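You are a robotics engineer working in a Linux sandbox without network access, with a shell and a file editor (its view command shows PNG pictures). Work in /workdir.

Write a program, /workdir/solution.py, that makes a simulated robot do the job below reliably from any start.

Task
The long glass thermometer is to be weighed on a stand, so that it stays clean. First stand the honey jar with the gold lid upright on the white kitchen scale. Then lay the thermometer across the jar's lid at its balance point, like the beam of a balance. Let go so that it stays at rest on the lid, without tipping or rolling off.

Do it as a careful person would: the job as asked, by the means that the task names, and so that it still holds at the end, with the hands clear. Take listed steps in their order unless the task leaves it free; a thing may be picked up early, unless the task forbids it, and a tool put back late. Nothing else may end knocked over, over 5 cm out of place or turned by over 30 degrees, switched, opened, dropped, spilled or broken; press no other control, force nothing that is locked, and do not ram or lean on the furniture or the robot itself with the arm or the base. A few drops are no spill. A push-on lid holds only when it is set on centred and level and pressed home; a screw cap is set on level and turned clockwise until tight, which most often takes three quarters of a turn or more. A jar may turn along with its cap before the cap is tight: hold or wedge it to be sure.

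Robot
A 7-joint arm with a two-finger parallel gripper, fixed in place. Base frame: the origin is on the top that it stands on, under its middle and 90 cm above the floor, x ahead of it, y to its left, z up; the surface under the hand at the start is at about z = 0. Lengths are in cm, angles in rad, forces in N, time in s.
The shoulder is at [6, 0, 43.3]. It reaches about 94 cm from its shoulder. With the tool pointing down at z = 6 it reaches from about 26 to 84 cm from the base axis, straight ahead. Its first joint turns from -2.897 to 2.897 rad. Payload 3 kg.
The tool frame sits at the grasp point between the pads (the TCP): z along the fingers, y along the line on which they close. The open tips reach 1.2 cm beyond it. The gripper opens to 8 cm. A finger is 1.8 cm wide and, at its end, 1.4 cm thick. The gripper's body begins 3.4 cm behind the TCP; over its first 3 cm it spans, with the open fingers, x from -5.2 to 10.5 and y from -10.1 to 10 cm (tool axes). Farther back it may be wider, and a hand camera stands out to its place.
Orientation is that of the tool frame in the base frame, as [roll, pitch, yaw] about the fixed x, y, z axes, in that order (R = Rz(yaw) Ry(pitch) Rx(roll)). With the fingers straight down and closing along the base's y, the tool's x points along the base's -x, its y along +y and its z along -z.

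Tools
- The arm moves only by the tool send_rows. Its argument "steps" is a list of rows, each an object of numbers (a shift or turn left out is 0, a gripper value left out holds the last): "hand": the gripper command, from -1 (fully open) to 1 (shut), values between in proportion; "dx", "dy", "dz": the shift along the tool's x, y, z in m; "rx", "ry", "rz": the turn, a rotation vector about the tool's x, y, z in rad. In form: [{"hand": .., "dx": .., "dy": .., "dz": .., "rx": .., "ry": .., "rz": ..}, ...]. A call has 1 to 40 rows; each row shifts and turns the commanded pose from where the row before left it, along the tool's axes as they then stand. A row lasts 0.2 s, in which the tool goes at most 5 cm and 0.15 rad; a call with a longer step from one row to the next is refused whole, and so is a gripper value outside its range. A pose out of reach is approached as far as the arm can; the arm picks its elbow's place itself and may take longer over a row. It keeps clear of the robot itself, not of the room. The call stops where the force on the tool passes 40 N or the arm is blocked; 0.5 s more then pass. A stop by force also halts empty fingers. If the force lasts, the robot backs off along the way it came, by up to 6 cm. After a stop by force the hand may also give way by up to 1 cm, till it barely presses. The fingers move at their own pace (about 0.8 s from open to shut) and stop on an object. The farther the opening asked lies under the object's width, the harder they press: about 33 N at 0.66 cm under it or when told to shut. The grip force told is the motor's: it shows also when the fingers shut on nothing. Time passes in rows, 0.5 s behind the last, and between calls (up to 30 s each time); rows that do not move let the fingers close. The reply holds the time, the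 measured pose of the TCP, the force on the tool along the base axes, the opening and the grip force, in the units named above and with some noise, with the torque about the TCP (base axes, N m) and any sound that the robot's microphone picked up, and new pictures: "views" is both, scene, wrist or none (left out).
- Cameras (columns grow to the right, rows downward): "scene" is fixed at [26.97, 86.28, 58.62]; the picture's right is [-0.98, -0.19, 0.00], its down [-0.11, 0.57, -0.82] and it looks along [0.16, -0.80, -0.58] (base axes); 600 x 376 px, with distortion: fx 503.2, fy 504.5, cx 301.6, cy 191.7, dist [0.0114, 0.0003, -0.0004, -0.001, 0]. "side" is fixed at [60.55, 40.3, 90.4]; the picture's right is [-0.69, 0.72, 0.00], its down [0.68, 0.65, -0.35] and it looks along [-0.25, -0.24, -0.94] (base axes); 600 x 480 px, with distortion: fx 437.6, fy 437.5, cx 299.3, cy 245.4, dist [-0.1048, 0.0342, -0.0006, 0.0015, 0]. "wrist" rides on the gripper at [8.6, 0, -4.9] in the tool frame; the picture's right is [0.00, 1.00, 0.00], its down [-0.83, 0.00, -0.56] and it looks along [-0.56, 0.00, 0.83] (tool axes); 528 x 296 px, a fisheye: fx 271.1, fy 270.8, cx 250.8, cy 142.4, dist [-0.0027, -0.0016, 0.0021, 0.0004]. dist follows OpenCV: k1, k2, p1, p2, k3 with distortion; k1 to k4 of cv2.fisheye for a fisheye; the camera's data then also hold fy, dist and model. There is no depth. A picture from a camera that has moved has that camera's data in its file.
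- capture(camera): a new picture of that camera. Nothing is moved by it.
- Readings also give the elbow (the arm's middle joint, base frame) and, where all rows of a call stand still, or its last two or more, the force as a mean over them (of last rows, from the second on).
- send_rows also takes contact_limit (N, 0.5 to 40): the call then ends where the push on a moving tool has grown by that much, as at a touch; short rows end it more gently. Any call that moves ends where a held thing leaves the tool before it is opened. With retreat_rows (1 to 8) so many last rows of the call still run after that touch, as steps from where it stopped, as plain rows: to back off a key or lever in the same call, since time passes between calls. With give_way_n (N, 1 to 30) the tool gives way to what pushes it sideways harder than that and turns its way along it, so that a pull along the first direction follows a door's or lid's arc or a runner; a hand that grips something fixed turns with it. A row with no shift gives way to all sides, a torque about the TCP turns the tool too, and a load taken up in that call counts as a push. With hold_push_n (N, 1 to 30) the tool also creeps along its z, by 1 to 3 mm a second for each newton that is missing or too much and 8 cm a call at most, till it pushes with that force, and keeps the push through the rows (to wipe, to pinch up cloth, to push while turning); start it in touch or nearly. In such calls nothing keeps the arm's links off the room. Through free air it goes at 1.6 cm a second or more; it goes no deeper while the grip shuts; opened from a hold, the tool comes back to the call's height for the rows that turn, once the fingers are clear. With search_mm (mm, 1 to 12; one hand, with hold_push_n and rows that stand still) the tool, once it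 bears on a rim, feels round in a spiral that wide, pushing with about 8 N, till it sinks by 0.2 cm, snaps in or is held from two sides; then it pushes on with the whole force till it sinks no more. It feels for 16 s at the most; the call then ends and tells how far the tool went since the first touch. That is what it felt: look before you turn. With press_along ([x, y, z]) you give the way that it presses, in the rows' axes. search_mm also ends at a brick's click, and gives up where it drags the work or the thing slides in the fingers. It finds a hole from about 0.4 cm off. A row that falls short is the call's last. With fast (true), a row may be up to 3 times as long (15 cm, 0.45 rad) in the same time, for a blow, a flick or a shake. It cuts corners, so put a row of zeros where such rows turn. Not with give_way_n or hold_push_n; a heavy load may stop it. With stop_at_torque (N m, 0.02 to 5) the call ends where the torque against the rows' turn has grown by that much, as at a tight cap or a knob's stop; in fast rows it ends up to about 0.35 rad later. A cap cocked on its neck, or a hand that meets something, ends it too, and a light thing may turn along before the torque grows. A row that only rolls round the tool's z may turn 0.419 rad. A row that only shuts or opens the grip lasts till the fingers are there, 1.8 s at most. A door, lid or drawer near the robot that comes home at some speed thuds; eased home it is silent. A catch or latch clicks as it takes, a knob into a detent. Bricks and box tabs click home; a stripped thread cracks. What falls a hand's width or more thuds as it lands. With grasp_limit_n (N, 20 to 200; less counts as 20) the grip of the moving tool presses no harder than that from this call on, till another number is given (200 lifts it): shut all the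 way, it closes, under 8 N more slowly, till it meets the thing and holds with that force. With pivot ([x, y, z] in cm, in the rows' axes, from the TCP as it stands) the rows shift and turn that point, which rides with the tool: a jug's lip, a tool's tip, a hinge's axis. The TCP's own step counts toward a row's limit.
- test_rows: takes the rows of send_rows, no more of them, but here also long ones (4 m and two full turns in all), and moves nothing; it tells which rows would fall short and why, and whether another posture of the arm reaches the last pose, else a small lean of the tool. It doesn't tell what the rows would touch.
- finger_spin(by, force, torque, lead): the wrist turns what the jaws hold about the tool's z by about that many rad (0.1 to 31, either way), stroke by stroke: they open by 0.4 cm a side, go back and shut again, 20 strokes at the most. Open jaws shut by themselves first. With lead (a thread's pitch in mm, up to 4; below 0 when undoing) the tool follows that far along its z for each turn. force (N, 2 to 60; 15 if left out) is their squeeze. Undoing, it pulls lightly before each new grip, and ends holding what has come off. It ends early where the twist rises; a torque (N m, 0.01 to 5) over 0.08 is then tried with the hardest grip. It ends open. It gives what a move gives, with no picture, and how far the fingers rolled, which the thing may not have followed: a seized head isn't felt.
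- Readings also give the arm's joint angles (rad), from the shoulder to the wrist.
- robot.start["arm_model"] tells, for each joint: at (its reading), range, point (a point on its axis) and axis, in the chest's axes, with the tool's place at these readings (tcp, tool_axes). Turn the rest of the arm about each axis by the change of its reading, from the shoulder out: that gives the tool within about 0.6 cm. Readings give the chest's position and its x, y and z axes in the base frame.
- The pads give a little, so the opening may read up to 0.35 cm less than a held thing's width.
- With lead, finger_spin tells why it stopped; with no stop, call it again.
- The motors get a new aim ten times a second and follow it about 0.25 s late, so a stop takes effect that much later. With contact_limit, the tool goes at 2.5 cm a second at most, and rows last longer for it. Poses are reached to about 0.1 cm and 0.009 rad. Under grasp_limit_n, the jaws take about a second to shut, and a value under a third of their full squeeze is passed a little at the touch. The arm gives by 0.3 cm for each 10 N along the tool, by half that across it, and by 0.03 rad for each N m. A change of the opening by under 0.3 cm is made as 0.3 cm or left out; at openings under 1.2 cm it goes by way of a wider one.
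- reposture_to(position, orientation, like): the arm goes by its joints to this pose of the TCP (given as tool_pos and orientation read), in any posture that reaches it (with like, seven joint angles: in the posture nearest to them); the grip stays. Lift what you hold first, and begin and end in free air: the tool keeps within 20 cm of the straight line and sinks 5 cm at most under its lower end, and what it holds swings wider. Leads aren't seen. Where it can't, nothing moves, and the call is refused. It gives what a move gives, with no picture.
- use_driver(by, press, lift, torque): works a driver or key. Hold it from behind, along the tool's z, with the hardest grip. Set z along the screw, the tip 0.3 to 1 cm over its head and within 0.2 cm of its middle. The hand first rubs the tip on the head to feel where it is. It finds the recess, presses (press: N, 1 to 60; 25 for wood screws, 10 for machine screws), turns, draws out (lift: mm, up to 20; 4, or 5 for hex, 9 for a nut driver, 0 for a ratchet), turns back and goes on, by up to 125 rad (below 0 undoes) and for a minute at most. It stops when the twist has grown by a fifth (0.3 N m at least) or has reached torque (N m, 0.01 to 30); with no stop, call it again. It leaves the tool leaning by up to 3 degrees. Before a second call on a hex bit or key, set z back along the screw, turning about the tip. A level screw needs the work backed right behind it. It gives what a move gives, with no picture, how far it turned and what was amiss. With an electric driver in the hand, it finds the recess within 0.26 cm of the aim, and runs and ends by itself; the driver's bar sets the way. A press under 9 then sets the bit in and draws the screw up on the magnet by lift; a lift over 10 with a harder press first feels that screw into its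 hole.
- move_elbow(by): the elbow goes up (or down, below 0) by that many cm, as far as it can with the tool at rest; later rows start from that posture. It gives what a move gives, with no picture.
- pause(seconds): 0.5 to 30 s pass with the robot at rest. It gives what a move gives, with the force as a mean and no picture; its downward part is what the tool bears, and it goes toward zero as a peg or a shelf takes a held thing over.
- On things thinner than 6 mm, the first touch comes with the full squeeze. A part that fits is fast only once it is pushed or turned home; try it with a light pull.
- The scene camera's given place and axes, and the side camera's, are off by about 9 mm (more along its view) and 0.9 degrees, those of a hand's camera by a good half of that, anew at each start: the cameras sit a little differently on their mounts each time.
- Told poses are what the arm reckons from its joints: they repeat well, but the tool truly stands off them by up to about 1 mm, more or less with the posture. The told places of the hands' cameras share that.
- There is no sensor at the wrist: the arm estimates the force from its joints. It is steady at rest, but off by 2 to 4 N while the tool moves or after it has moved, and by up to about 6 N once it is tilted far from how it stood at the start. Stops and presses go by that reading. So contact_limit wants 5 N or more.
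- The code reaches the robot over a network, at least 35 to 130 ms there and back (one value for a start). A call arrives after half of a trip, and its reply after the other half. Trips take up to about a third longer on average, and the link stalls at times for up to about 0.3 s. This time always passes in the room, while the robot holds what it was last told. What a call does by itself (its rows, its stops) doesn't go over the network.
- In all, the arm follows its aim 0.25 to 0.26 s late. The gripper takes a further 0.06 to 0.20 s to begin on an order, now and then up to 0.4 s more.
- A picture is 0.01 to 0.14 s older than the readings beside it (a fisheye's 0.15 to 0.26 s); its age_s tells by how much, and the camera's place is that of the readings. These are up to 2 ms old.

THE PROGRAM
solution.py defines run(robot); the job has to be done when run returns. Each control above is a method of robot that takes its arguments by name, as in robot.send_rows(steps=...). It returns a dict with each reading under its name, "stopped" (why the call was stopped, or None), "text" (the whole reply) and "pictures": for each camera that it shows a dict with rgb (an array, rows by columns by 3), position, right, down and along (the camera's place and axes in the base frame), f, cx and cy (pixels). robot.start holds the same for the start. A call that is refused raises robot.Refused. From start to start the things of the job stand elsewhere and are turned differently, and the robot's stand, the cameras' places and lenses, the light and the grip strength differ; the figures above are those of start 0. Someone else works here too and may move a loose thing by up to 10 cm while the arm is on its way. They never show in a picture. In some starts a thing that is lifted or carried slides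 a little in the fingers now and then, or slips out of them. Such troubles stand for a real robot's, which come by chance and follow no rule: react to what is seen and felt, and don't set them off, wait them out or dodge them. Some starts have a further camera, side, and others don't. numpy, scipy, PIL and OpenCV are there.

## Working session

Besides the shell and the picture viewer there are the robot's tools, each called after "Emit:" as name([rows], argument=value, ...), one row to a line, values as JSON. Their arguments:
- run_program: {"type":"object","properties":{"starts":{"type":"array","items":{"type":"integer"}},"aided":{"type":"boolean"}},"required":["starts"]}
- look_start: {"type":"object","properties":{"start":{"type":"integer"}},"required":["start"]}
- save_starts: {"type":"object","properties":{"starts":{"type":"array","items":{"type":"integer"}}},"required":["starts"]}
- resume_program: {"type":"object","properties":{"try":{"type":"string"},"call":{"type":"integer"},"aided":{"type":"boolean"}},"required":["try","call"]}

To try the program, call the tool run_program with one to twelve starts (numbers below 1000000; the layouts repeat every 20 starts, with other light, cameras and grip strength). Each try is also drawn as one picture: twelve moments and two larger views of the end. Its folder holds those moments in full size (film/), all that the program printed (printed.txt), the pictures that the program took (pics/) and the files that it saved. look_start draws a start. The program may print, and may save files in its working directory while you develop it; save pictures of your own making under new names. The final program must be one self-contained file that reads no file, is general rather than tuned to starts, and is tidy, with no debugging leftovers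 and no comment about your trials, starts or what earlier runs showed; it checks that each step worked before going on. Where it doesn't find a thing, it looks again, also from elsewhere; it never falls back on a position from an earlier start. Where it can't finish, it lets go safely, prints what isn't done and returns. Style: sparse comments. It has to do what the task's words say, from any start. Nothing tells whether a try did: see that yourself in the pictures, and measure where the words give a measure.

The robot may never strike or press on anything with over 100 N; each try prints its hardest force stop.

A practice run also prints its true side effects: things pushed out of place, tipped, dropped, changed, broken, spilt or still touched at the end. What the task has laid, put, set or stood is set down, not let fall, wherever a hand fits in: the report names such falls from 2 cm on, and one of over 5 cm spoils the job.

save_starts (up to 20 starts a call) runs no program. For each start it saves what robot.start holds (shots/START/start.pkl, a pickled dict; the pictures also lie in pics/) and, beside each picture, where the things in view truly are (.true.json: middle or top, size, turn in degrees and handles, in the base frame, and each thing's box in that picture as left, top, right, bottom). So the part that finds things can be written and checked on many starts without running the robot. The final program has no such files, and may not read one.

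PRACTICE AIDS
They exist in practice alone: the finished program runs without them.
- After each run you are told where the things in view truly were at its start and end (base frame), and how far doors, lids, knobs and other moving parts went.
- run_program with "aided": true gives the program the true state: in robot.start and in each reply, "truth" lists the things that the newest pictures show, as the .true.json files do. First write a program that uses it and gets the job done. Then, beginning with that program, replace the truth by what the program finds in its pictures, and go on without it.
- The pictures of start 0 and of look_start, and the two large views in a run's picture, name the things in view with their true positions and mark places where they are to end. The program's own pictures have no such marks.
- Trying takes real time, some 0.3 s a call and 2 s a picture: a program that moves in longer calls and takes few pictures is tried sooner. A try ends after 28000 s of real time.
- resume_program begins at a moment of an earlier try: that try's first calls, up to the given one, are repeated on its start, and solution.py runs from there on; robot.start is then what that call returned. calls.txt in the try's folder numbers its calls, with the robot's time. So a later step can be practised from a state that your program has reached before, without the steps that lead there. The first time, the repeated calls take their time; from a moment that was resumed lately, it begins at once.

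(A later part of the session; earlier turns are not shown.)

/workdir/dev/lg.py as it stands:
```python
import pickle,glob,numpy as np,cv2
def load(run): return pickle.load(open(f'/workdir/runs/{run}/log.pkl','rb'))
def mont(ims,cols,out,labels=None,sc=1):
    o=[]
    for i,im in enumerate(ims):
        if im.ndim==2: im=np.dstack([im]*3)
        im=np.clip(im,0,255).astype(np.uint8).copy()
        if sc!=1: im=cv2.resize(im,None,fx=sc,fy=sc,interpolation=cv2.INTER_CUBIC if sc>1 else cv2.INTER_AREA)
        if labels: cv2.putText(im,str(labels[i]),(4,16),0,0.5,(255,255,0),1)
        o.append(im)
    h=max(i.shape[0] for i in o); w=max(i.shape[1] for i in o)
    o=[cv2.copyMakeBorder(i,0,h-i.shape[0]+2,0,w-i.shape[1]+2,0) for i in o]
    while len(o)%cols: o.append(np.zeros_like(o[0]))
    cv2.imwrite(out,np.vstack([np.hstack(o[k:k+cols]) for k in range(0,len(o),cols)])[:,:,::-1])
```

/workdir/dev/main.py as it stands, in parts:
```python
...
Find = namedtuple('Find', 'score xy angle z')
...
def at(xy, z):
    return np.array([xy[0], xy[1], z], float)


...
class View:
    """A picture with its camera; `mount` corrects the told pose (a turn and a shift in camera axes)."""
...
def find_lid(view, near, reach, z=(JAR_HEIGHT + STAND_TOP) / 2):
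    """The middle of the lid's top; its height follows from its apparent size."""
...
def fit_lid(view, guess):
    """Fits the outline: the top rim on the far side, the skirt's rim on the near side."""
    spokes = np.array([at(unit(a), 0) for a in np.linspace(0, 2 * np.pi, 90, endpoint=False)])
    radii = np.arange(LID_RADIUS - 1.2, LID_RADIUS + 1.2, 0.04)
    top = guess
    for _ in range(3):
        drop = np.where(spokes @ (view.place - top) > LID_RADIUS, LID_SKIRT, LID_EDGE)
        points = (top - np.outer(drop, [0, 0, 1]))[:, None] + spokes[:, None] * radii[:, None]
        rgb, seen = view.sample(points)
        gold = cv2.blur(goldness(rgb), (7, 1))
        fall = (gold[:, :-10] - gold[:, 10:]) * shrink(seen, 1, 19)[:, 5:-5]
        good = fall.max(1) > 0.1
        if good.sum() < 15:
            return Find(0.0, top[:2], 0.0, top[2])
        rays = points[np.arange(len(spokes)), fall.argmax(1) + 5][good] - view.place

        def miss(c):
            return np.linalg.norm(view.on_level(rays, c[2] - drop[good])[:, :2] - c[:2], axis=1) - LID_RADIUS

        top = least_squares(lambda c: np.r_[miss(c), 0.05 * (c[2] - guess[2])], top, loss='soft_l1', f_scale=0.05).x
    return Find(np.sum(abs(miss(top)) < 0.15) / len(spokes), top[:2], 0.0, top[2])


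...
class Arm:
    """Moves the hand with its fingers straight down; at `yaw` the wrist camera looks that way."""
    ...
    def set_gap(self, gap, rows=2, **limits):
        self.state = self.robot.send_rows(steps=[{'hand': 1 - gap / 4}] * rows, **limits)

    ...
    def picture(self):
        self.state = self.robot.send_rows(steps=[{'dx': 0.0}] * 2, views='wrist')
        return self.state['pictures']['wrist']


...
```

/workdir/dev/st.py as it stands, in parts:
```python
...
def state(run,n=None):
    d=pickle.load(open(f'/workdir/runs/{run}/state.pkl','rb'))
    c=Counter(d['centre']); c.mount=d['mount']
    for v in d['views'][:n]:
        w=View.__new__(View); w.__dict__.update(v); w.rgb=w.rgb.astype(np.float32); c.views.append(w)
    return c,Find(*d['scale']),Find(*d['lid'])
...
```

View /workdir/dev/a.png

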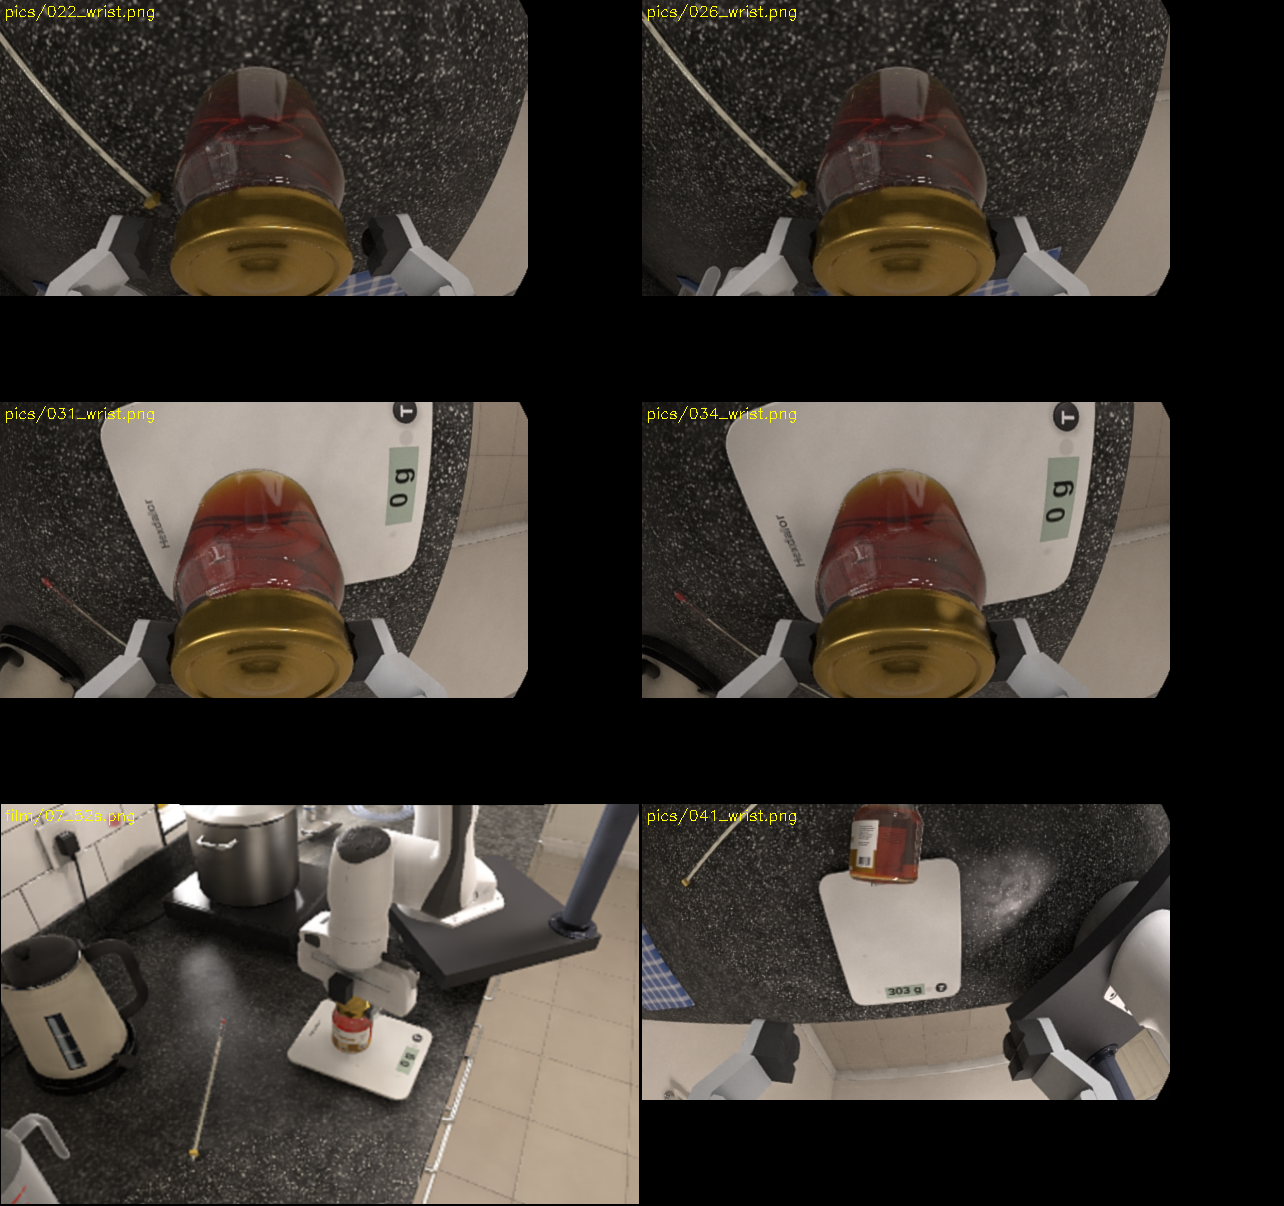

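```bash
cd /workdir && for r in runs/012_start2[0345] runs/012_start3[237]; do echo $r; grep -B4 -A3 'carry_jar() -> True' $r/trace.txt | grep -E 'move|set_gap' | cut -c1-125; done
cat > solution.py <<'EOF'
def run(robot):
    def show(tag, s):
        print(tag, s['clock'], s['tool_pos'], s['ft_force'], s['ft_torque'], s['finger_gap'], s['grasp_force'], s['stopped'], s['text'][-150:] if 'sound' in s['text'] or 'thud' in s['text'] else '')
    show('start', robot.start)
    show('open', robot.send_rows(steps=[{'hand': -1}] * 4, views='both'))
    show('rise', robot.send_rows(steps=[{'dz': -0.01}] * 4, views='both'))
    show('rise', robot.send_rows(steps=[{'dz': -0.0234}] * 3, views='both'))
    show('wait', robot.send_rows(steps=[{'dz': 0}] * 5, views='both'))
EOF
```

```text
runs/012_start20
  51.2 move([33.25, 23.45, 9.0] 0.30) -> False p[33.29, 23.48, 10.97] F[-0.3, 1.1, -4.8] gap 5.85 q[0.7, 0.4, -0.0, 2.8, -0.0
  52.1 move([33.25, 23.45, 9.0] 0.30) -> False p[33.27, 23.46, 10.98] F[0.3, 0.9, -5.4] gap 5.85 q[0.7, 0.4, -0.0, 2.8, -0.0,
  55.0 set_gap(8) -> None p[33.27, 23.45, 10.97] F[0.1, 0.6, -0.3] gap 7.96 q[0.7, 0.4, -0.0, 2.8, -0.0, 0.0, 0.1] 
  56.4 move([33.27, 23.46, 14.98] 1) -> True p[33.27, 23.41, 14.9] F[-0.5, 0.5, 0.7] gap 7.96 q[0.7, 0.2, 0.0, 2.8, -0.0, 0.1
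  57.6 move([33.27, 23.46, 22.0] 3.00) -> True p[33.25, 23.42, 21.95] F[-0.7, -0.2, -0.3] gap 7.96 q[0.7, -0.1, 0.0, 2.9, -0.
runs/012_start23
  53.8 move([32.75, 23.35, 9.0] 0.30) -> False p[32.75, 23.39, 10.97] F[-0.1, 3.1, -4.6] gap 5.87 q[0.7, 0.4, -0.0, 2.8, 0.0,
  54.8 move([32.75, 23.35, 9.0] 0.30) -> False p[32.74, 23.38, 10.99] F[1.0, 2.9, -4.3] gap 5.87 q[0.7, 0.4, -0.0, 2.8, 0.0, 
  57.6 set_gap(8) -> None p[32.76, 23.39, 10.96] F[-0.4, 2.6, 0.8] gap 7.96 q[0.7, 0.4, -0.0, 2.8, 0.0, -0.0, 0.1] 
  59.1 move([32.74, 23.38, 14.99] 1) -> True p[32.78, 23.35, 14.93] F[0.8, 3.0, -1.0] gap 7.96 q[0.7, 0.2, -0.0, 2.8, 0.0, 0.
  60.4 move([32.74, 23.38, 22.0] 3.00) -> True p[32.78, 23.35, 21.98] F[0.2, 1.8, -0.3] gap 7.96 q[0.7, -0.1, -0.0, 2.9, -0.0
runs/012_start24
  52.8 move([33.03, 23.3, 9.0] 0.30) -> False p[33.09, 23.36, 10.87] F[-1.7, -1.8, -2.2] gap 5.86 q[0.7, 0.4, 0.0, 2.8, 0.0, 
  53.9 move([33.03, 23.3, 9.0] 0.30) -> False p[33.08, 23.34, 10.88] F[-2.2, -0.3, -4.6] gap 5.86 q[0.7, 0.4, 0.0, 2.8, 0.0, 
  57.1 set_gap(8) -> None p[33.07, 23.33, 10.87] F[-2.2, -0.2, 0.7] gap 7.97 q[0.7, 0.4, 0.0, 2.8, 0.0, 0.0, -0.1] 
  58.5 move([33.08, 23.34, 14.88] 1) -> True p[33.11, 23.31, 14.87] F[1.3, -1.8, -1.9] gap 7.97 q[0.7, 0.2, -0.0, 2.8, 0.0, 0
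  59.7 move([33.08, 23.34, 22.0] 3.00) -> True p[33.04, 23.31, 21.96] F[0.0, -1.7, -1.1] gap 7.97 q[0.7, -0.1, -0.0, 2.9, -0.
runs/012_start25
 116.0 move([32.95, 23.45, 9.0] 0.30) -> False p[32.99, 23.47, 10.93] F[-0.2, -0.4, -6.2] gap 5.86 q[0.7, 0.4, -0.0, 2.8, 0.0
 117.0 move([32.95, 23.45, 9.0] 0.30) -> False p[32.98, 23.46, 10.93] F[0.1, 0.0, -6.4] gap 5.86 q[0.7, 0.4, -0.0, 2.8, 0.0, 
 119.9 set_gap(8) -> None p[32.97, 23.46, 10.92] F[-0.2, 0.1, -1.4] gap 7.95 q[0.7, 0.4, -0.0, 2.8, 0.0, 0.0, 0.0] 
 121.3 move([32.98, 23.46, 14.93] 1) -> True p[32.95, 23.4, 14.89] F[0.8, -0.5, -0.5] gap 7.95 q[0.7, 0.2, -0.0, 2.8, 0.0, 0.
 122.4 move([32.98, 23.46, 22.0] 3.00) -> True p[33.0, 23.43, 22.0] F[0.7, -1.1, -0.8] gap 7.95 q[0.7, -0.1, -0.0, 2.9, -0.0,
runs/012_start32
  52.6 move([36.8, 27.1, 9.0] 0.30) -> False p[36.79, 26.99, 10.92] F[0.8, -0.1, -2.7] gap 5.88 q[0.7, 0.4, 0.0, 2.6, -0.0, 0
  53.6 move([36.8, 27.1, 9.0] 0.30) -> False p[36.87, 27.05, 10.89] F[1.1, 0.6, -2.0] gap 5.88 q[0.7, 0.4, 0.0, 2.6, -0.0, 0.
  56.7 set_gap(8) -> None p[36.87, 27.05, 10.89] F[1.4, 1.2, 1.4] gap 7.98 q[0.7, 0.4, 0.0, 2.6, -0.0, 0.1, -0.0] 
  58.1 move([36.87, 27.05, 14.89] 1) -> True p[36.81, 27.01, 14.89] F[1.8, 0.9, -0.1] gap 7.98 q[0.7, 0.3, 0.0, 2.7, -0.0, 0.
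  59.4 move([36.87, 27.05, 22.0] 3.00) -> True p[36.76, 27.03, 22.05] F[2.0, 0.5, -0.8] gap 7.98 q[0.7, 0.0, 0.0, 2.7, 0.0, 0
runs/012_start33
  51.2 move([33.15, 23.68, 9.0] 0.30) -> False p[33.2, 23.59, 10.89] F[-1.0, -2.5, -5.3] gap 5.94 q[0.7, 0.4, 0.0, 2.8, 0.0, 
  52.1 move([33.15, 23.68, 9.0] 0.30) -> False p[33.19, 23.58, 10.91] F[-0.1, -1.6, -5.3] gap 5.94 q[0.7, 0.4, 0.0, 2.8, 0.0,
  54.9 set_gap(8) -> None p[33.19, 23.58, 10.92] F[-0.2, -1.3, -0.3] gap 8.01 q[0.7, 0.4, 0.0, 2.8, 0.0, 0.0, -0.0] 
  56.2 move([33.19, 23.58, 14.91] 1) -> True p[33.17, 23.59, 14.88] F[0.4, -1.7, -1.3] gap 8.01 q[0.7, 0.2, -0.0, 2.8, 0.0, 0
  57.4 move([33.19, 23.58, 22.0] 3.00) -> True p[33.18, 23.57, 21.97] F[0.3, -2.2, -1.1] gap 8.01 q[0.7, -0.1, -0.0, 2.9, -0.
runs/012_start37
  49.6 move([32.93, 23.49, 9.0] 0.30) -> False p[32.91, 23.54, 10.89] F[-0.8, -0.1, -4.3] gap 5.86 q[0.7, 0.4, 0.0, 2.8, 0.0,
  50.6 move([32.93, 23.49, 9.0] 0.30) -> False p[32.9, 23.53, 10.91] F[-0.1, -0.1, -5.2] gap 5.86 q[0.7, 0.4, 0.0, 2.8, 0.0, 
  53.5 set_gap(8) -> None p[32.91, 23.53, 10.88] F[0.1, 1.0, 0.3] gap 7.97 q[0.7, 0.4, 0.0, 2.8, 0.0, -0.0, -0.0] 
  54.9 move([32.9, 23.53, 14.91] 1) -> True p[32.89, 23.51, 14.88] F[0.1, 0.1, -0.6] gap 7.97 q[0.7, 0.2, 0.0, 2.8, 0.0, 0.1,
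  56.0 move([32.9, 23.53, 22.0] 3.00) -> True p[32.91, 23.54, 21.97] F[-0.3, -1.0, 1.9] gap 7.97 q[0.7, -0.1, 0.0, 2.9, 0.0, 
```

Emit:
resume_program(try="012_start22", call=28)

```text
start 22: the program ran to its end; ended at 58 s after 4 calls; force stops 0; side effects: honey jar tipped; honey jar was dropped, not set down; picture: runs/013_start22/film.png
truly, at the start (base frame, cm): honey jar middle [53.7, 37.8, 4.8], turned 118.0 degrees; kitchen scale pan top [33.1, 23.5, 1.8], turned -135.0 degrees; lab thermometer middle [58.5, 23.1, 0.6], turned 69.0 degrees; lid middle [53.7, 37.8, 9.3], turned 118.0 degrees; kitchen scale tare button middle [21.8, 26.9, 1.9], slid to -0.0 (shut 0.0, open 0.2); kitchen scale middle [31.8, 24.7, 0.9], turned -135.0 degrees
truly, at the end (base frame, cm): honey jar middle [37.5, 17.2, 7.0], turned 109.0 degrees; kitchen scale pan top [33.1, 23.5, 1.8], turned -135.0 degrees; lab thermometer middle [58.5, 23.1, 0.6], turned 69.0 degrees; lid middle [39.8, 14.1, 9.2], turned 109.0 degrees; kitchen scale middle [31.8, 24.7, 0.9], turned -135.0 degrees; kitchen scale tare button middle [21.8, 26.9, 1.9], slid to -0.0 (shut 0.0, open 0.2); narrow top drawer middle [32.5, 17.0, -15.2], slid to 0.0 (shut 0.0, open 42.0); kettle switch middle [70.2, 16.8, 3.8], turned to 0.0 degrees (shut 0.0, open 14.0)
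truly, parts that move: kitchen scale tare button slides from 0 (shut) to 2 (open) mm: -0 at the start, -0 to -0 on the way, -0 at the end; kettle lid turns from 0 (shut) to 82 (open) degrees: -0 at the start, -0 to -0 on the way, -0 at the end; kettle switch turns from 0 (shut) to 14 (open) degrees: 0 at the start, 0 to 0 on the way, 0 at the end; narrow top drawer slides from 0 (shut) to 420 (open) mm: 0 at the start, 0 to 0 on the way, 0 at the end
start 51.9 [33.12, 23.36, 10.99] [0.0, 0.2, -5.6] [0.05, 0.03, 0.13] 5.85 41.9 None 
open 53.7 [33.16, 23.37, 10.91] [-0.3, 0.7, -0.6] [0.04, -0.02, 0.11] 7.93 0.0 None 
rise 55.0 [33.1, 23.39, 14.77] [0.4, 0.2, -6.1] [0.05, 0.06, 0.01] 7.95 0.0 None 
rise 56.2 [33.11, 23.32, 21.82] [0.4, -0.9, -5.8] [0.18, 0.03, 0.01] 7.95 0.0 None 
wait 57.8 [33.17, 23.38, 22.02] [0.4, -1.0, -0.4] [0.18, 0.02, -0.05] 7.95 0.0 None rn about the tool's z of: [1.92, -3.84]
chest position: [0.0, -0.01, 43.3]
chest axes: [[1.0, 0.0, 0.0], [0.0, 1.0, 0.0], [0.0, 0.0, 1.0]]
heard: thud
```

```bash
cd /workdir/dev && ls ../runs/013_start22/pics | grep png | tr '\n' ' '; python3 - <<'EOF'
from lg import *
import glob
R='/workdir/runs/013_start22/pics/'
w=sorted(glob.glob(R+'*wrist.png'))[-4:]; s=sorted(glob.glob(R+'*scene.png'))[-4:]
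ims=[];lab=[]
for a,b in zip(w,s):
    ims+= [cv2.imread(a)[:,:,::-1], cv2.resize(cv2.imread(b)[60:260,230:470,::-1],None,fx=1.5,fy=1.5,interpolation=cv2.INTER_CUBIC)]; lab+=[a[-13:],b[-13:]]
mont(ims,2,'a.png',lab)
EOF
```

```text
035_wrist.png 037_scene.png 037_wrist.png 038_scene.png 038_wrist.png 039_scene.png 039_wrist.png 040_scene.png 040_wrist.png 
```

View /workdir/dev/a.png

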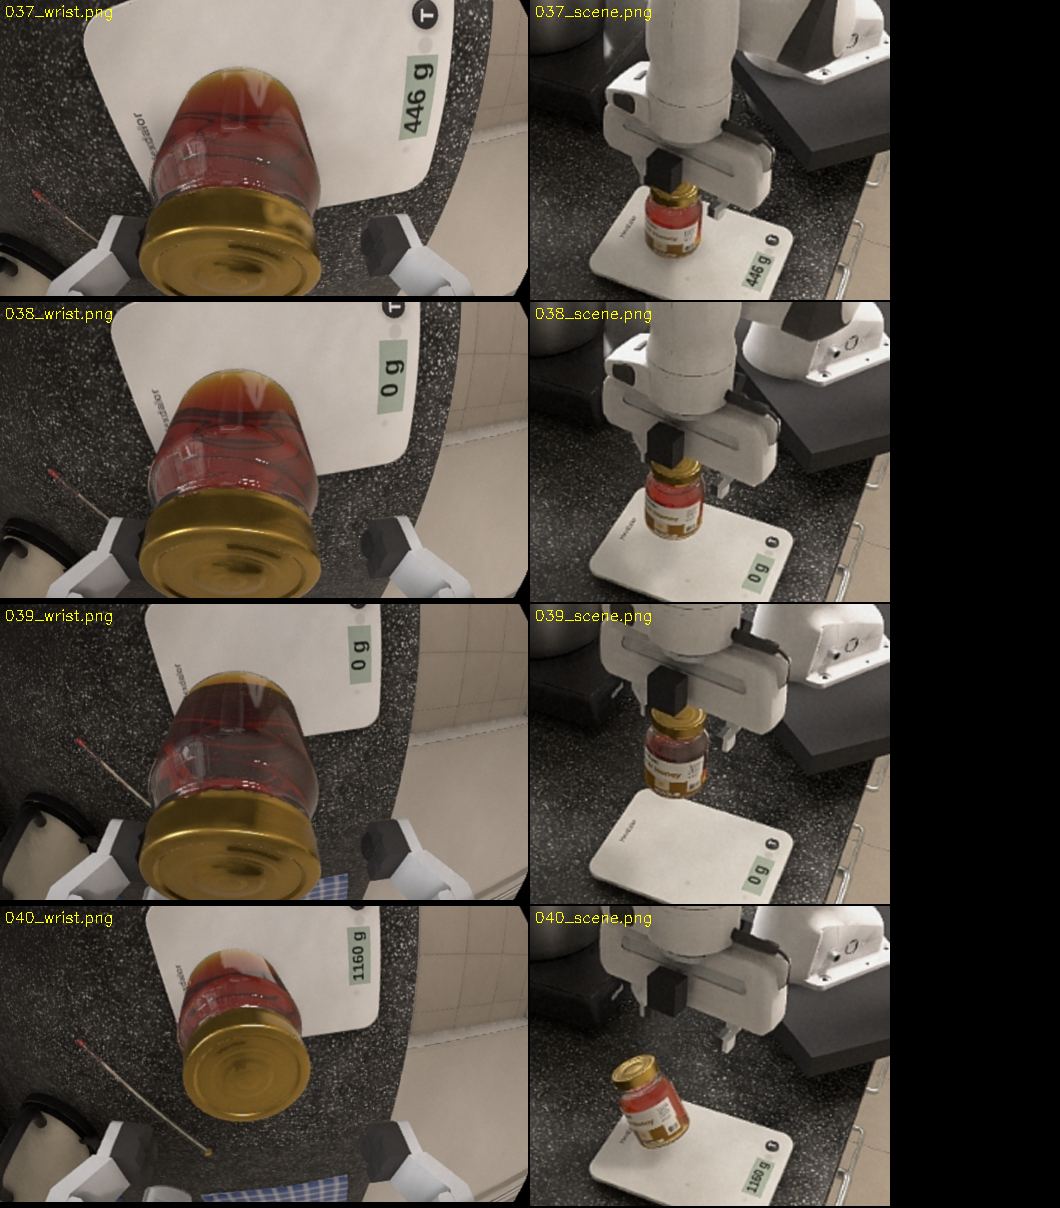

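```bash
cd /workdir && sed -n 17,75p runs/012_start39/trace.txt | grep -v find_scale | cut -c1-150; echo; sed -n 24,62p runs/012_start25/trace.txt | grep -v find_scale| cut -c1-190
```

```text
  23.8 swing([52.07, 38.16, 27.0] 0.63) -> True p[52.05, 38.18, 27.0] F[-0.9, 0.1, -0.2] gap 8.01 q[0.7, 0.4, -0.0, 2.0, 0.0, 0.8, 0.1] 
  24.9 find_lid([60.54, 44.37] 14) -> <0.83 61.12,44.28 0d z9.80>
  24.9 locate(. . <0.97 60.54,44.37 0d z13.57>) -> <0.83 61.12,44.28 0d z9.80>
  24.9 find_lid([61.12, 44.28] 13 11.80) -> <0.84 61.12,44.28 0d z9.79>
  24.9 jar_on_pan(.) -> False
  26.4 set_gap(8) -> None p[52.06, 38.17, 27.01] F[-1.0, 0.3, -0.2] gap 8.01 q[0.7, 0.4, -0.0, 2.0, 0.0, 0.8, 0.1] 
  28.1 swing([61.12, 44.28, 23.0] 0.63) -> True p[61.15, 44.27, 22.95] F[-1.5, 1.1, -0.9] gap 8.01 q[0.7, 0.7, -0.0, 1.5, 0.0, 0.9, 0.0] 
  32.6 move([61.12, 44.28, 13.29] 2) -> True p[61.13, 44.31, 13.33] F[0.1, 0.5, 0.1] gap 8.01 q[0.7, 0.9, -0.0, 1.5, 0.0, 0.8, 0.0] 
  33.6 find_lid([61.12, 44.28] 12 9.79) -> <1.00 60.99,44.28 0d z9.97>
  36.1 move([60.99, 44.28, 8.97] 1) -> True p[60.98, 44.28, 8.93] F[-0.6, 0.7, 0.2] gap 8.01 q[0.7, 1.0, -0.0, 1.5, 0.0, 0.7, 0.0] 
  37.1 find_lid([60.99, 44.28] 12 9.97) -> <0.46 61.01,44.29 0d z10.02>
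  39.1 set_gap(0) -> None p[61.02, 44.23, 8.93] F[0.0, -0.4, 0.3] gap 5.93 q[0.7, 1.0, -0.0, 1.5, 0.0, 0.7, 0.0] 
  39.1 grip_jar(0.63) -> True
  40.1 move([60.99, 44.28, 10.17]) -> True p[61.01, 44.33, 10.15] F[0.2, 0.6, -5.2] gap 5.93 q[0.7, 1.0, -0.0, 1.5, 0.0, 0.7, 0.0] 
  41.1 find_lid([60.99, 44.28, 10.17] 2 11.17) -> None
  41.1 holds_jar() -> False
  41.1 carry_jar() -> False
  44.7 move([60.99, 44.28, 8.37] 0.30) -> False p[61.0, 44.27, 8.95] F[-0.1, 1.0, -5.2] gap 5.93 q[0.7, 1.0, -0.0, 1.5, 0.0, 0.7, 0.0] stopped in row 
  45.9 move([60.99, 44.28, 8.37] 0.30) -> False p[61.02, 44.29, 8.95] F[-0.4, 0.9, -5.4] gap 5.93 q[0.7, 1.0, -0.0, 1.5, 0.0, 0.7, 0.0] stopped in row
  45.9 touch_down(8.37) -> True p[61.02, 44.29, 8.95] F[-0.4, 0.9, -5.4] gap 5.93 q[0.7, 1.0, -0.0, 1.5, 0.0, 0.7, 0.0] stopped in row 2: the force on
  47.7 set_gap(8) -> None p[60.98, 44.23, 8.94] F[-0.3, 0.7, -1.2] gap 8.01 q[0.7, 1.0, -0.0, 1.5, 0.0, 0.7, 0.0] 
  49.1 move([61.02, 44.29, 12.95] 1) -> True p[60.95, 44.27, 13.01] F[-0.1, 0.4, -1.6] gap 8.01 q[0.7, 0.9, -0.0, 1.5, 0.0, 0.7, 0.0] 
  49.1 put_back() -> None
  50.6 move([61.02, 44.29, 22.0] 3.00) -> True p[60.99, 44.26, 22.02] F[-1.6, 1.4, -0.1] gap 8.01 q[0.7, 0.7, -0.0, 1.5, 0.0, 0.9, 0.0] 
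  54.0 swing([39.67, 18.12, 27.0] 2.47) -> True p[39.71, 18.12, 27.02] F[-0.7, 0.6, 0.6] gap 8.01 q[0.7, -0.2, -0.3, 2.8, -0.1, 0.6, -1.9] 
  55.1 locate(. . <0.72 31.49,24.69 136d z1.80>) -> <0.84 31.70,24.77 135d z1.80>
  59.1 swing([52.52, 38.12, 27.0] 0.63) -> True p[52.52, 38.13, 27.0] F[-1.2, -0.2, 0.3] gap 8.01 q[0.7, 0.4, -0.0, 2.0, 0.0, 0.8, 0.1] 
  60.1 find_lid([61.02, 44.29] 14) -> <0.88 61.09,44.46 0d z9.83>
  60.1 locate(. . <0.46 61.02,44.29 0d z10.02>) -> <0.88 61.09,44.46 0d z9.83>
  60.1 find_lid([61.09, 44.46] 13 11.80) -> <0.87 61.08,44.46 0d z9.85>
  60.1 jar_on_pan(.) -> False
  61.8 set_gap(8) -> None p[52.51, 38.11, 27.01] F[-1.4, -0.2, 0.4] gap 8.01 q[0.7, 0.4, -0.0, 2.0, 0.0, 0.8, 0.1] 
  63.4 swing([61.08, 44.46, 23.0] 0.63) -> True p[61.07, 44.44, 23.0] F[-2.1, 0.6, 0.8] gap 8.01 q[0.7, 0.7, -0.0, 1.5, 0.0, 0.9, 0.0] 
  67.9 move([61.08, 44.46, 13.35] 2) -> True p[61.08, 44.47, 13.35] F[-1.5, 1.2, -0.6] gap 8.01 q[0.7, 0.9, -0.0, 1.5, 0.0, 0.7, 0.0] 
  68.9 find_lid([61.08, 44.46] 12 9.85) -> <1.00 60.95,44.45 0d z9.98>
  71.3 move([60.95, 44.45, 8.98] 1) -> True p[60.95, 44.44, 8.97] F[-0.9, 1.3, -0.9] gap 8.01 q[0.7, 1.0, -0.0, 1.5, 0.0, 0.7, 0.0] 
  72.4 find_lid([60.95, 44.45] 12 9.98) -> <0.46 60.91,44.45 0d z10.07>
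  74.3 set_gap(0) -> None p[60.98, 44.39, 8.97] F[-0.6, 0.7, -1.0] gap 5.93 q[0.7, 1.0, -0.0, 1.5, 0.0, 0.7, 0.0] 
  74.3 grip_jar(0.63) -> True
  75.4 move([60.95, 44.45, 10.18]) -> True p[60.9, 44.4, 10.15] F[-1.9, 1.2, -5.8] gap 5.93 q[0.7, 1.0, -0.0, 1.5, 0.0, 0.7, 0.0] 
  76.4 find_lid([60.95, 44.45, 10.18] 2 11.18) -> None
  76.4 holds_jar() -> False
  76.4 carry_jar() -> False
  79.9 move([60.95, 44.45, 8.38] 0.30) -> False p[60.96, 44.43, 8.97] F[-2.0, 1.8, -6.0] gap 5.93 q[0.7, 1.0, -0.0, 1.5, 0.0, 0.7, 0.0] stopped in row
  81.1 move([60.95, 44.45, 8.38] 0.30) -> False p[60.98, 44.45, 8.97] F[-2.0, 2.0, -6.2] gap 5.93 q[0.7, 1.0, -0.0, 1.5, 0.0, 0.7, 0.0] stopped in row
  81.1 touch_down(8.38) -> True p[60.98, 44.45, 8.97] F[-2.0, 2.0, -6.2] gap 5.93 q[0.7, 1.0, -0.0, 1.5, 0.0, 0.7, 0.0] stopped in row 2: the force on
  83.0 set_gap(8) -> None p[60.98, 44.45, 8.96] F[-1.7, 1.3, -1.0] gap 8.01 q[0.7, 1.0, -0.0, 1.5, 0.0, 0.7, 0.0] 
  84.4 move([60.98, 44.45, 12.97] 1) -> True p[60.97, 44.43, 12.92] F[-2.0, 1.0, -1.2] gap 8.01 q[0.7, 0.9, -0.0, 1.5, 0.0, 0.7, 0.0] 
  84.4 put_back() -> None
  85.8 move([60.98, 44.45, 22.0] 3.00) -> True p[60.96, 44.44, 22.01] F[-1.0, 1.1, -0.7] gap 8.01 q[0.7, 0.7, -0.0, 1.5, 0.0, 0.9, 0.0] 
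  89.3 swing([39.87, 18.18, 27.0] 2.46) -> True p[39.89, 18.2, 27.03] F[-2.1, 0.0, -0.2] gap 8.01 q[0.7, -0.2, -0.3, 2.8, -0.1, 0.6, -1.9] 
  90.3 locate(. . <0.84 31.70,24.77 135d z1.80>) -> <0.84 31.70,24.77 135d z1.80>
  94.5 swing([52.49, 38.27, 27.0] 0.63) -> True p[52.5, 38.27, 26.95] F[-0.5, 0.7, -0.3] gap 8.01 q[0.7, 0.4, -0.0, 2.0, 0.0, 0.8, 0.1] 
  95.5 find_lid([60.98, 44.45] 14) -> <0.88 61.09,44.60 0d z9.76>
  95.5 locate(. . <0.46 60.98,44.45 0d z10.07>) -> <0.88 61.09,44.60 0d z9.76>

  26.6 find_lid([56.9, 43.16] 13 11.80) -> <1.00 56.89,43.16 0d z10.36>
  26.6 jar_on_pan(.) -> False
  28.2 set_gap(8) -> None p[48.21, 38.13, 27.0] F[0.2, -1.4, 0.2] gap 8.0 q[0.8, 0.3, -0.1, 2.1, 0.0, 0.7, 0.1] 
  29.6 swing([56.89, 43.16, 23.0] 0.65) -> True p[56.94, 43.16, 22.97] F[0.7, 0.8, -0.1] gap 8.0 q[0.7, 0.6, -0.0, 1.7, 0.0, 0.8, 0.0] 
  33.8 move([56.89, 43.16, 13.86] 2) -> True p[56.93, 43.13, 13.83] F[0.5, -0.8, 0.4] gap 8.0 q[0.7, 0.8, -0.0, 1.7, 0.0, 0.7, 0.0] 
  34.8 find_lid([56.89, 43.16] 12 10.36) -> <1.00 57.01,43.20 0d z10.10>
  37.3 move([57.01, 43.2, 9.1] 1) -> True p[56.99, 43.17, 9.14] F[0.5, -0.3, -0.8] gap 8.0 q[0.7, 0.9, -0.0, 1.7, 0.0, 0.6, 0.0] 
  38.2 find_lid([57.01, 43.2] 12 10.10) -> <0.54 57.06,43.24 0d z10.01>
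  40.1 set_gap(0) -> None p[57.02, 43.12, 9.12] F[1.1, -1.2, -0.7] gap 5.9 q[0.7, 0.9, -0.0, 1.7, 0.0, 0.6, 0.0] 
  40.1 grip_jar(0.65) -> True
  41.1 move([57.01, 43.2, 10.3]) -> True p[57.01, 43.18, 10.3] F[0.2, 0.8, -5.7] gap 5.9 q[0.7, 0.9, -0.0, 1.7, 0.0, 0.6, 0.0] 
  42.0 find_lid([57.01, 43.2, 10.3] 2 11.30) -> <0.52 56.98,43.31 0d z11.24>
  42.0 holds_jar() -> True
  43.6 move([57.01, 43.2, 13.2]) -> True p[57.01, 43.15, 13.18] F[-0.4, 0.2, -6.5] gap 5.9 q[0.7, 0.8, -0.0, 1.7, 0.0, 0.6, 0.0] 
  44.6 find_lid([57.01, 43.2, 13.2] 2 14.20) -> <0.52 56.95,43.28 0d z14.11>
  44.6 holds_jar() -> True
  46.3 move([32.95, 23.45, 13.2]) -> False p[51.38, 38.54, 13.21] F[-0.7, 0.6, -0.1] gap 0.0 q[0.7, 0.6, -0.0, 2.0, 0.0, 0.5, 0.0] stopped in row 5: the held thing left the tool; the command
  46.3 carry_jar() -> False
  49.6 set_gap(1.60) -> None p[51.38, 38.55, 13.2] F[-0.6, 0.8, -0.2] gap 1.6 q[0.7, 0.6, -0.0, 2.0, 0.0, 0.5, 0.0] 
  51.4 set_gap(4) -> None p[51.38, 38.54, 13.2] F[-0.6, 0.8, -0.2] gap 4.0 q[0.7, 0.6, -0.0, 2.0, 0.0, 0.5, 0.0] 
  52.7 move([51.38, 38.54, 17.21] 1) -> True p[51.35, 38.53, 17.23] F[-0.3, 1.6, 0.1] gap 4.0 q[0.7, 0.5, -0.0, 2.0, 0.0, 0.6, 0.0] 
  52.7 put_back() -> None
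  53.6 move([51.38, 38.54, 22.0] 3.00) -> True p[51.36, 38.48, 21.97] F[0.8, 0.0, 0.4] gap 4.0 q[0.7, 0.4, -0.0, 2.1, 0.0, 0.6, 0.0] 
  57.0 swing([39.85, 18.13, 27.0] 2.46) -> True p[39.81, 18.1, 27.04] F[1.4, 0.6, -1.0] gap 4.0 q[0.7, -0.2, -0.2, 2.8, -0.1, 0.6, -1.9] 
  58.0 locate(. . <0.88 31.68,24.72 135d z1.80>) -> <0.86 31.68,24.72 135d z1.80>
  62.0 swing([42.98, 32.24, 27.0] 0.64) -> True p[43.0, 32.25, 27.02] F[2.0, 0.3, -1.3] gap 4.0 q[0.7, 0.1, -0.0, 2.4, 0.0, 0.6, 0.1] 
  62.9 find_lid([51.38, 38.54] 14) -> <0.97 54.16,40.85 0d z10.55>
  62.9 locate(. . <0.54 51.38,38.54 0d z10.01>) -> <0.97 54.16,40.85 0d z10.55>
  62.9 find_lid([54.16, 40.85] 13 11.80) -> <0.97 54.17,40.86 0d z10.54>
  62.9 jar_on_pan(.) -> False
  65.0 set_gap(8) -> None p[43.01, 32.23, 27.03] F[2.0, 0.3, -1.3] gap 8.0 q[0.7, 0.1, -0.0, 2.4, 0.0, 0.6, 0.1] 
  66.6 swing([54.17, 40.86, 23.0] 0.65) -> True p[54.19, 40.82, 22.98] F[-0.2, -1.2, -0.2] gap 8.0 q[0.7, 0.5, -0.0, 1.9, 0.0, 0.7, 0.0] 
  70.7 move([54.17, 40.86, 14.04] 2) -> True p[54.13, 40.85, 14.03] F[0.3, -0.7, 0.6] gap 8.0 q[0.7, 0.7, -0.0, 1.9, 0.0, 0.6, 0.1] 
  71.7 find_lid([54.17, 40.86] 12 10.54) -> <1.00 54.44,41.06 0d z10.09>
  74.3 move([54.44, 41.06, 9.09] 1) -> True p[54.43, 41.0, 9.07] F[0.4, -0.1, -0.3] gap 8.0 q[0.7, 0.8, -0.0, 1.8, 0.0, 0.5, 0.1] 
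  75.2 find_lid([54.44, 41.06] 12 10.09) -> None
```

```bash
cd /workdir/dev && ls ../runs/012_start39/pics | grep wrist.png | head -9 | tr '\n' ' '; python3 - <<'EOF'
from lg import *
import glob
ims=[];lab=[]
for r,ks in (('012_start39',(5,6,7)),('012_start25',(5,6,7)),('012_start33',(5,6,7))):
    w=sorted(glob.glob(f'/workdir/runs/{r}/pics/*wrist.png'))
    for k in ks: ims.append(cv2.imread(w[k])[:,60:468,::-1]); lab.append(r+w[k][-13:])
mont(ims,3,'a.png',lab)
EOF
```

```text
000_wrist.png 007_wrist.png 010_wrist.png 012_wrist.png 015_wrist.png 020_wrist.png 022_wrist.png 026_wrist.png 036_wrist.png 
```

View /workdir/dev/a.png

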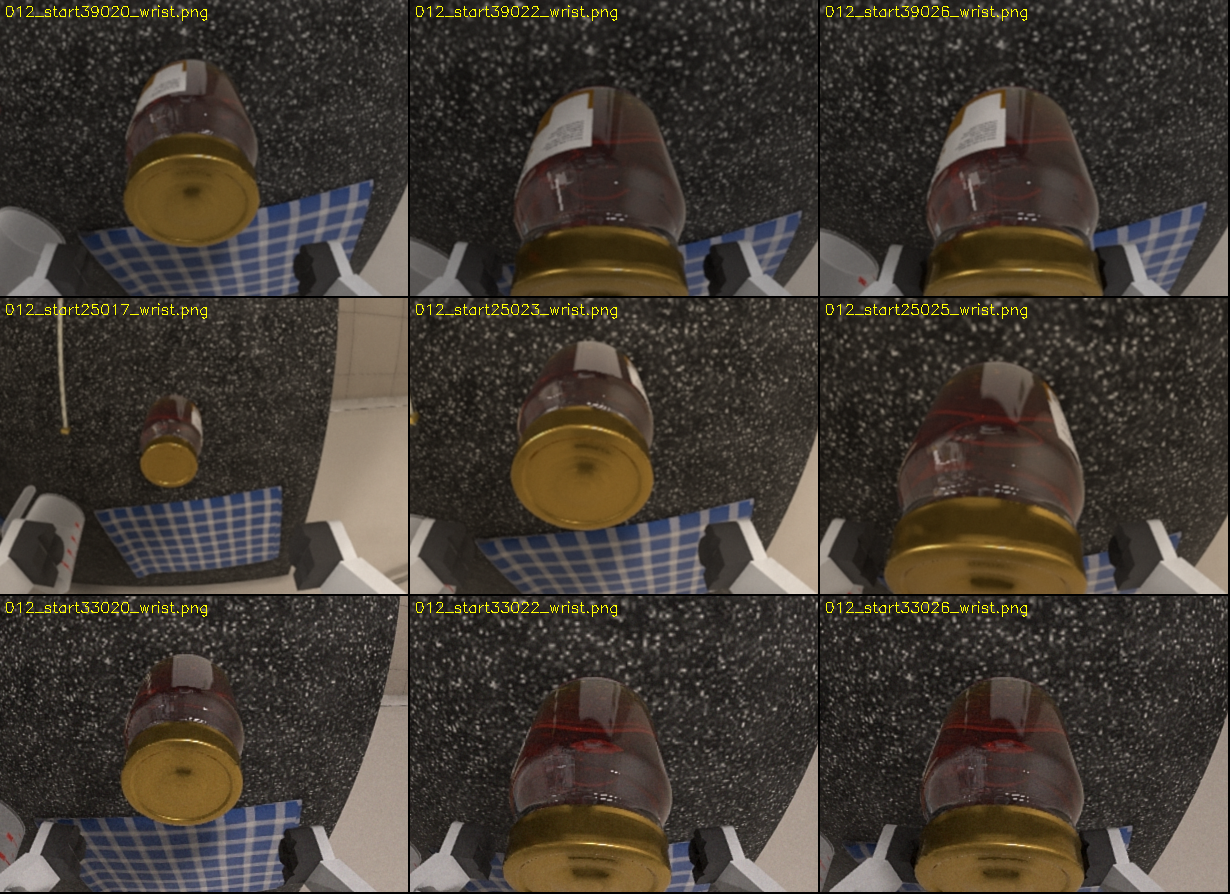

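```bash
cd /workdir && python3 - <<'EOF'
s=open('dev/main.py').read()
def rep(a,b):
    global s
    assert s.count(a)==1,a
    s=s.replace(a,b)
rep("""    return Find(np.sum(abs(miss(top)) < 0.15) / len(spokes), top[:2], 0.0, top[2])""",
"""    in_view = max(seen[:, len(radii) // 2].sum(), len(spokes) / 2)
    return Find(np.sum(abs(miss(top)) < 0.15) / in_view, top[:2], 0.0, top[2])""")
open('dev/main.py','w').write(s)
EOF
cat > dev/x1.py <<'EOF'

def side_offset(arm):
    view = View(arm.picture())
    lid = find_lid(view, arm.place, 3, arm.place[2] + 1)
    return None if lid is None else (np.round((at(lid.xy, lid.z) - arm.place) @ arm.axes, 2).tolist(), round(lid.score, 2), arm.state['ft_force'], arm.gap, arm.state['grasp_force'])

def run(robot):
    arm = Arm(robot)
    print('held', side_offset(arm))
    arm.set_gap(8, rows=4)
    print('open', side_offset(arm))
EOF
cat dev/main.py dev/x1.py > solution.py
```

```text
(no output)
```

Emit:
resume_program(try="012_start22", call=19)

```text
start 22: the program ran to its end; ended at 42 s after 3 calls; force stops 0; side effects: none; picture: runs/014_start22/film.png
truly, at the start (base frame, cm): honey jar middle [53.7, 37.8, 4.8], turned 118.0 degrees; kitchen scale pan top [33.1, 23.5, 1.8], turned -135.0 degrees; lab thermometer middle [58.5, 23.1, 0.6], turned 69.0 degrees; lid middle [53.7, 37.8, 9.3], turned 118.0 degrees; kitchen scale tare button middle [21.8, 26.9, 1.9], slid to -0.0 (shut 0.0, open 0.2); kitchen scale middle [31.8, 24.7, 0.9], turned -135.0 degrees
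truly, at the end (base frame, cm): honey jar middle [54.1, 37.3, 4.8], turned 118.0 degrees; kitchen scale pan top [33.1, 23.5, 1.8], turned -135.0 degrees; lab thermometer middle [58.5, 23.1, 0.6], turned 69.0 degrees; lid middle [54.1, 37.3, 9.3], turned 118.0 degrees; kitchen scale middle [31.8, 24.7, 0.9], turned -135.0 degrees; kettle switch middle [70.2, 16.8, 3.8], turned to 0.0 degrees (shut 0.0, open 14.0); measuring jug middle [85.9, 36.4, 7.3], turned -135.0 degrees; kitchen scale tare button middle [21.8, 26.9, 1.9], slid to -0.0 (shut 0.0, open 0.2); tea towel middle [76.5, 62.3, 0.3], its own corners [[71.4, 81.9, 0.1], [71.2, 81.4, 0.3], [71.8, 81.1, 0.4], [72.1, 80.8, 0.6]], 26% lying open; kettle middle [75.1, 8.1, 11.4], turned -165.0 degrees; narrow top drawer middle [32.5, 17.0, -15.2], slid to 0.0 (shut 0.0, open 42.0); kettle base middle [78.1, 9.0, 1.2], turned -165.0 degrees; kettle lid middle [77.8, 8.8, 21.5], turned to -0.0 degrees (shut 0.0, open 82.0)
truly, parts that move: kitchen scale tare button slides from 0 (shut) to 2 (open) mm: -0 at the start, -0 to -0 on the way, -0 at the end; kettle lid turns from 0 (shut) to 82 (open) degrees: -0 at the start, -0 to -0 on the way, -0 at the end; kettle switch turns from 0 (shut) to 14 (open) degrees: 0 at the start, 0 to 0 on the way, 0 at the end; narrow top drawer slides from 0 (shut) to 420 (open) mm: 0 at the start, 0 to 0 on the way, 0 at the end
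held ([0.66, 0.32, -1.03], np.float64(0.98), [-0.6, 0.5, 0.0], 5.87, 42.2)
open ([0.65, -0.35, -1.03], np.float64(0.95), [-0.5, 0.6, 0.0], 7.96, 0.0)
```

Emit:
resume_program(try="012_start22", call=25)

```text
start 22: the program ran to its end; ended at 51 s after 3 calls; force stops 0; side effects: honey jar/cap is still touched; picture: runs/015_start22/film.png
truly, at the start (base frame, cm): honey jar middle [53.7, 37.8, 4.8], turned 118.0 degrees; kitchen scale pan top [33.1, 23.5, 1.8], turned -135.0 degrees; lab thermometer middle [58.5, 23.1, 0.6], turned 69.0 degrees; lid middle [53.7, 37.8, 9.3], turned 118.0 degrees; kitchen scale tare button middle [21.8, 26.9, 1.9], slid to -0.0 (shut 0.0, open 0.2); kitchen scale middle [31.8, 24.7, 0.9], turned -135.0 degrees
truly, at the end (base frame, cm): honey jar middle [33.9, 22.2, 6.7], turned 117.0 degrees; kitchen scale pan top [33.1, 23.5, 1.8], turned -135.0 degrees; lab thermometer middle [58.5, 23.1, 0.6], turned 69.0 degrees; lid middle [33.8, 22.5, 11.2], turned 117.0 degrees; kitchen scale middle [31.8, 24.7, 0.9], turned -135.0 degrees; kitchen scale tare button middle [21.8, 26.9, 1.9], slid to -0.0 (shut 0.0, open 0.2); narrow top drawer middle [32.5, 17.0, -15.2], slid to 0.0 (shut 0.0, open 42.0); kettle switch middle [70.2, 16.8, 3.8], turned to 0.0 degrees (shut 0.0, open 14.0)
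truly, parts that move: kitchen scale tare button slides from 0 (shut) to 2 (open) mm: -0 at the start, -0 to -0 on the way, -0 at the end; kettle switch turns from 0 (shut) to 14 (open) degrees: 0 at the start, 0 to 0 on the way, 0 at the end; narrow top drawer slides from 0 (shut) to 420 (open) mm: 0 at the start, 0 to 0 on the way, 0 at the end; kettle lid turns from 0 (shut) to 82 (open) degrees: -0 at the start, -0 to -0 on the way, -0 at the end
held ([0.65, 0.27, -1.02], np.float64(0.98), [0.0, 0.3, -5.3], 5.87, 41.1)
open None
```

```bash
cd /workdir && cat > dev/x2.py <<'EOF'

def offset(arm):
    view = View(arm.picture())
    lid = find_lid(view, arm.place, 3, 10.0)
    return np.full(3, np.nan) if lid is None else (at(lid.xy, lid.z) - arm.place) @ arm.axes

def run(robot):
    arm = Arm(robot)
    home = arm.place.copy(); home[2] = 9.12
    rng = np.random.default_rng(1)
    ref = None
    for mode in ('fast', 'lim25', 'steps'):
        out = []
        for k in range(10):
            if k:
                robot.send_rows(steps=[{'rz': 0.04}]); arm.axes = arm.axes @ Rotation.from_rotvec([0, 0, 0.04]).as_matrix()
            if mode == 'fast': arm.set_gap(0, grasp_limit_n=200)
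            elif mode == 'lim25': arm.set_gap(0, grasp_limit_n=25)
            else:
                arm.state = robot.send_rows(steps=[{'hand': 1 - g / 4} for g in (6.6, 6.25, 5.9, 5.55, 5.2, 0, 0)], grasp_limit_n=200)
            g, f = arm.gap, arm.state['grasp_force']
            if ref is None: ref = offset(arm)
            arm.set_gap(8, rows=4)
            d = offset(arm) - ref
            out.append('%.2f/%.0f:%.2f' % (g, f, d[1]))
        print(mode, ' '.join(out))
        robot.send_rows(steps=[{'rz': -0.09}] * 4); arm.axes = arm.axes @ Rotation.from_rotvec([0, 0, -0.36]).as_matrix()
EOF
cat dev/main.py dev/x2.py > solution.py
```

```text
(no output)
```

Emit:
resume_program(try="012_start22", call=18)

```text
start 22: the program ran to its end; ended at 210 s after 121 calls; force stops 0; side effects: none; picture: runs/016_start22/film.png
truly, at the start (base frame, cm): honey jar middle [53.7, 37.8, 4.8], turned 118.0 degrees; kitchen scale pan top [33.1, 23.5, 1.8], turned -135.0 degrees; lab thermometer middle [58.5, 23.1, 0.6], turned 69.0 degrees; lid middle [53.7, 37.8, 9.3], turned 118.0 degrees; kitchen scale tare button middle [21.8, 26.9, 1.9], slid to -0.0 (shut 0.0, open 0.2); kitchen scale middle [31.8, 24.7, 0.9], turned -135.0 degrees
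truly, at the end (base frame, cm): honey jar middle [53.7, 37.9, 4.8], turned 114.0 degrees; kitchen scale pan top [33.1, 23.5, 1.8], turned -135.0 degrees; lab thermometer middle [58.5, 23.1, 0.6], turned 69.0 degrees; lid middle [53.7, 37.9, 9.3], turned 114.0 degrees; kitchen scale middle [31.8, 24.7, 0.9], turned -135.0 degrees; kettle switch middle [70.2, 16.8, 3.8], turned to 0.0 degrees (shut 0.0, open 14.0); measuring jug middle [85.9, 36.4, 7.3], turned -135.0 degrees; kitchen scale tare button middle [21.8, 26.9, 1.9], slid to -0.0 (shut 0.0, open 0.2); tea towel middle [76.5, 62.3, 0.3], its own corners [[71.4, 81.9, 0.1], [71.2, 81.4, 0.3], [71.8, 81.1, 0.4], [72.1, 80.8, 0.6]], 26% lying open; kettle middle [75.1, 8.1, 11.4], turned -165.0 degrees; narrow top drawer middle [32.5, 17.0, -15.2], slid to 0.0 (shut 0.0, open 42.0); kettle base middle [78.1, 9.0, 1.2], turned -165.0 degrees; kettle lid middle [77.8, 8.8, 21.5], turned to -0.0 degrees (shut 0.0, open 82.0)
truly, parts that move: kitchen scale tare button slides from 0 (shut) to 2 (open) mm: -0 at the start, -0 to -0 on the way, -0 at the end; kettle lid turns from 0 (shut) to 82 (open) degrees: -0 at the start, -0 to -0 on the way, -0 at the end; kettle switch turns from 0 (shut) to 14 (open) degrees: 0 at the start, 0 to 0 on the way, 0 at the end; narrow top drawer slides from 0 (shut) to 420 (open) mm: 0 at the start, 0 to 0 on the way, 0 at the end
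fast 5.87/41:-0.71 5.91/42:-0.04 5.94/42:0.02 5.91/42:0.02 5.91/42:0.04 5.89/42:0.04 5.87/42:0.03 5.83/42:0.05 5.83/41:1.11 5.83/42:0.40
lim25 5.85/24:0.06 5.87/25:0.02 5.94/25:0.05 5.91/24:0.05 5.91/25:0.05 5.89/25:0.03 5.88/25:-0.00 5.85/25:0.01 5.85/25:0.02 5.87/25:0.03
steps 5.87/42:-0.05 5.87/42:-0.04 5.89/42:-0.03 5.89/42:1.09 5.89/42:0.07 5.91/42:0.02 5.89/42:0.02 5.89/42:0.04 5.89/42:0.03 5.87/42:0.04
```

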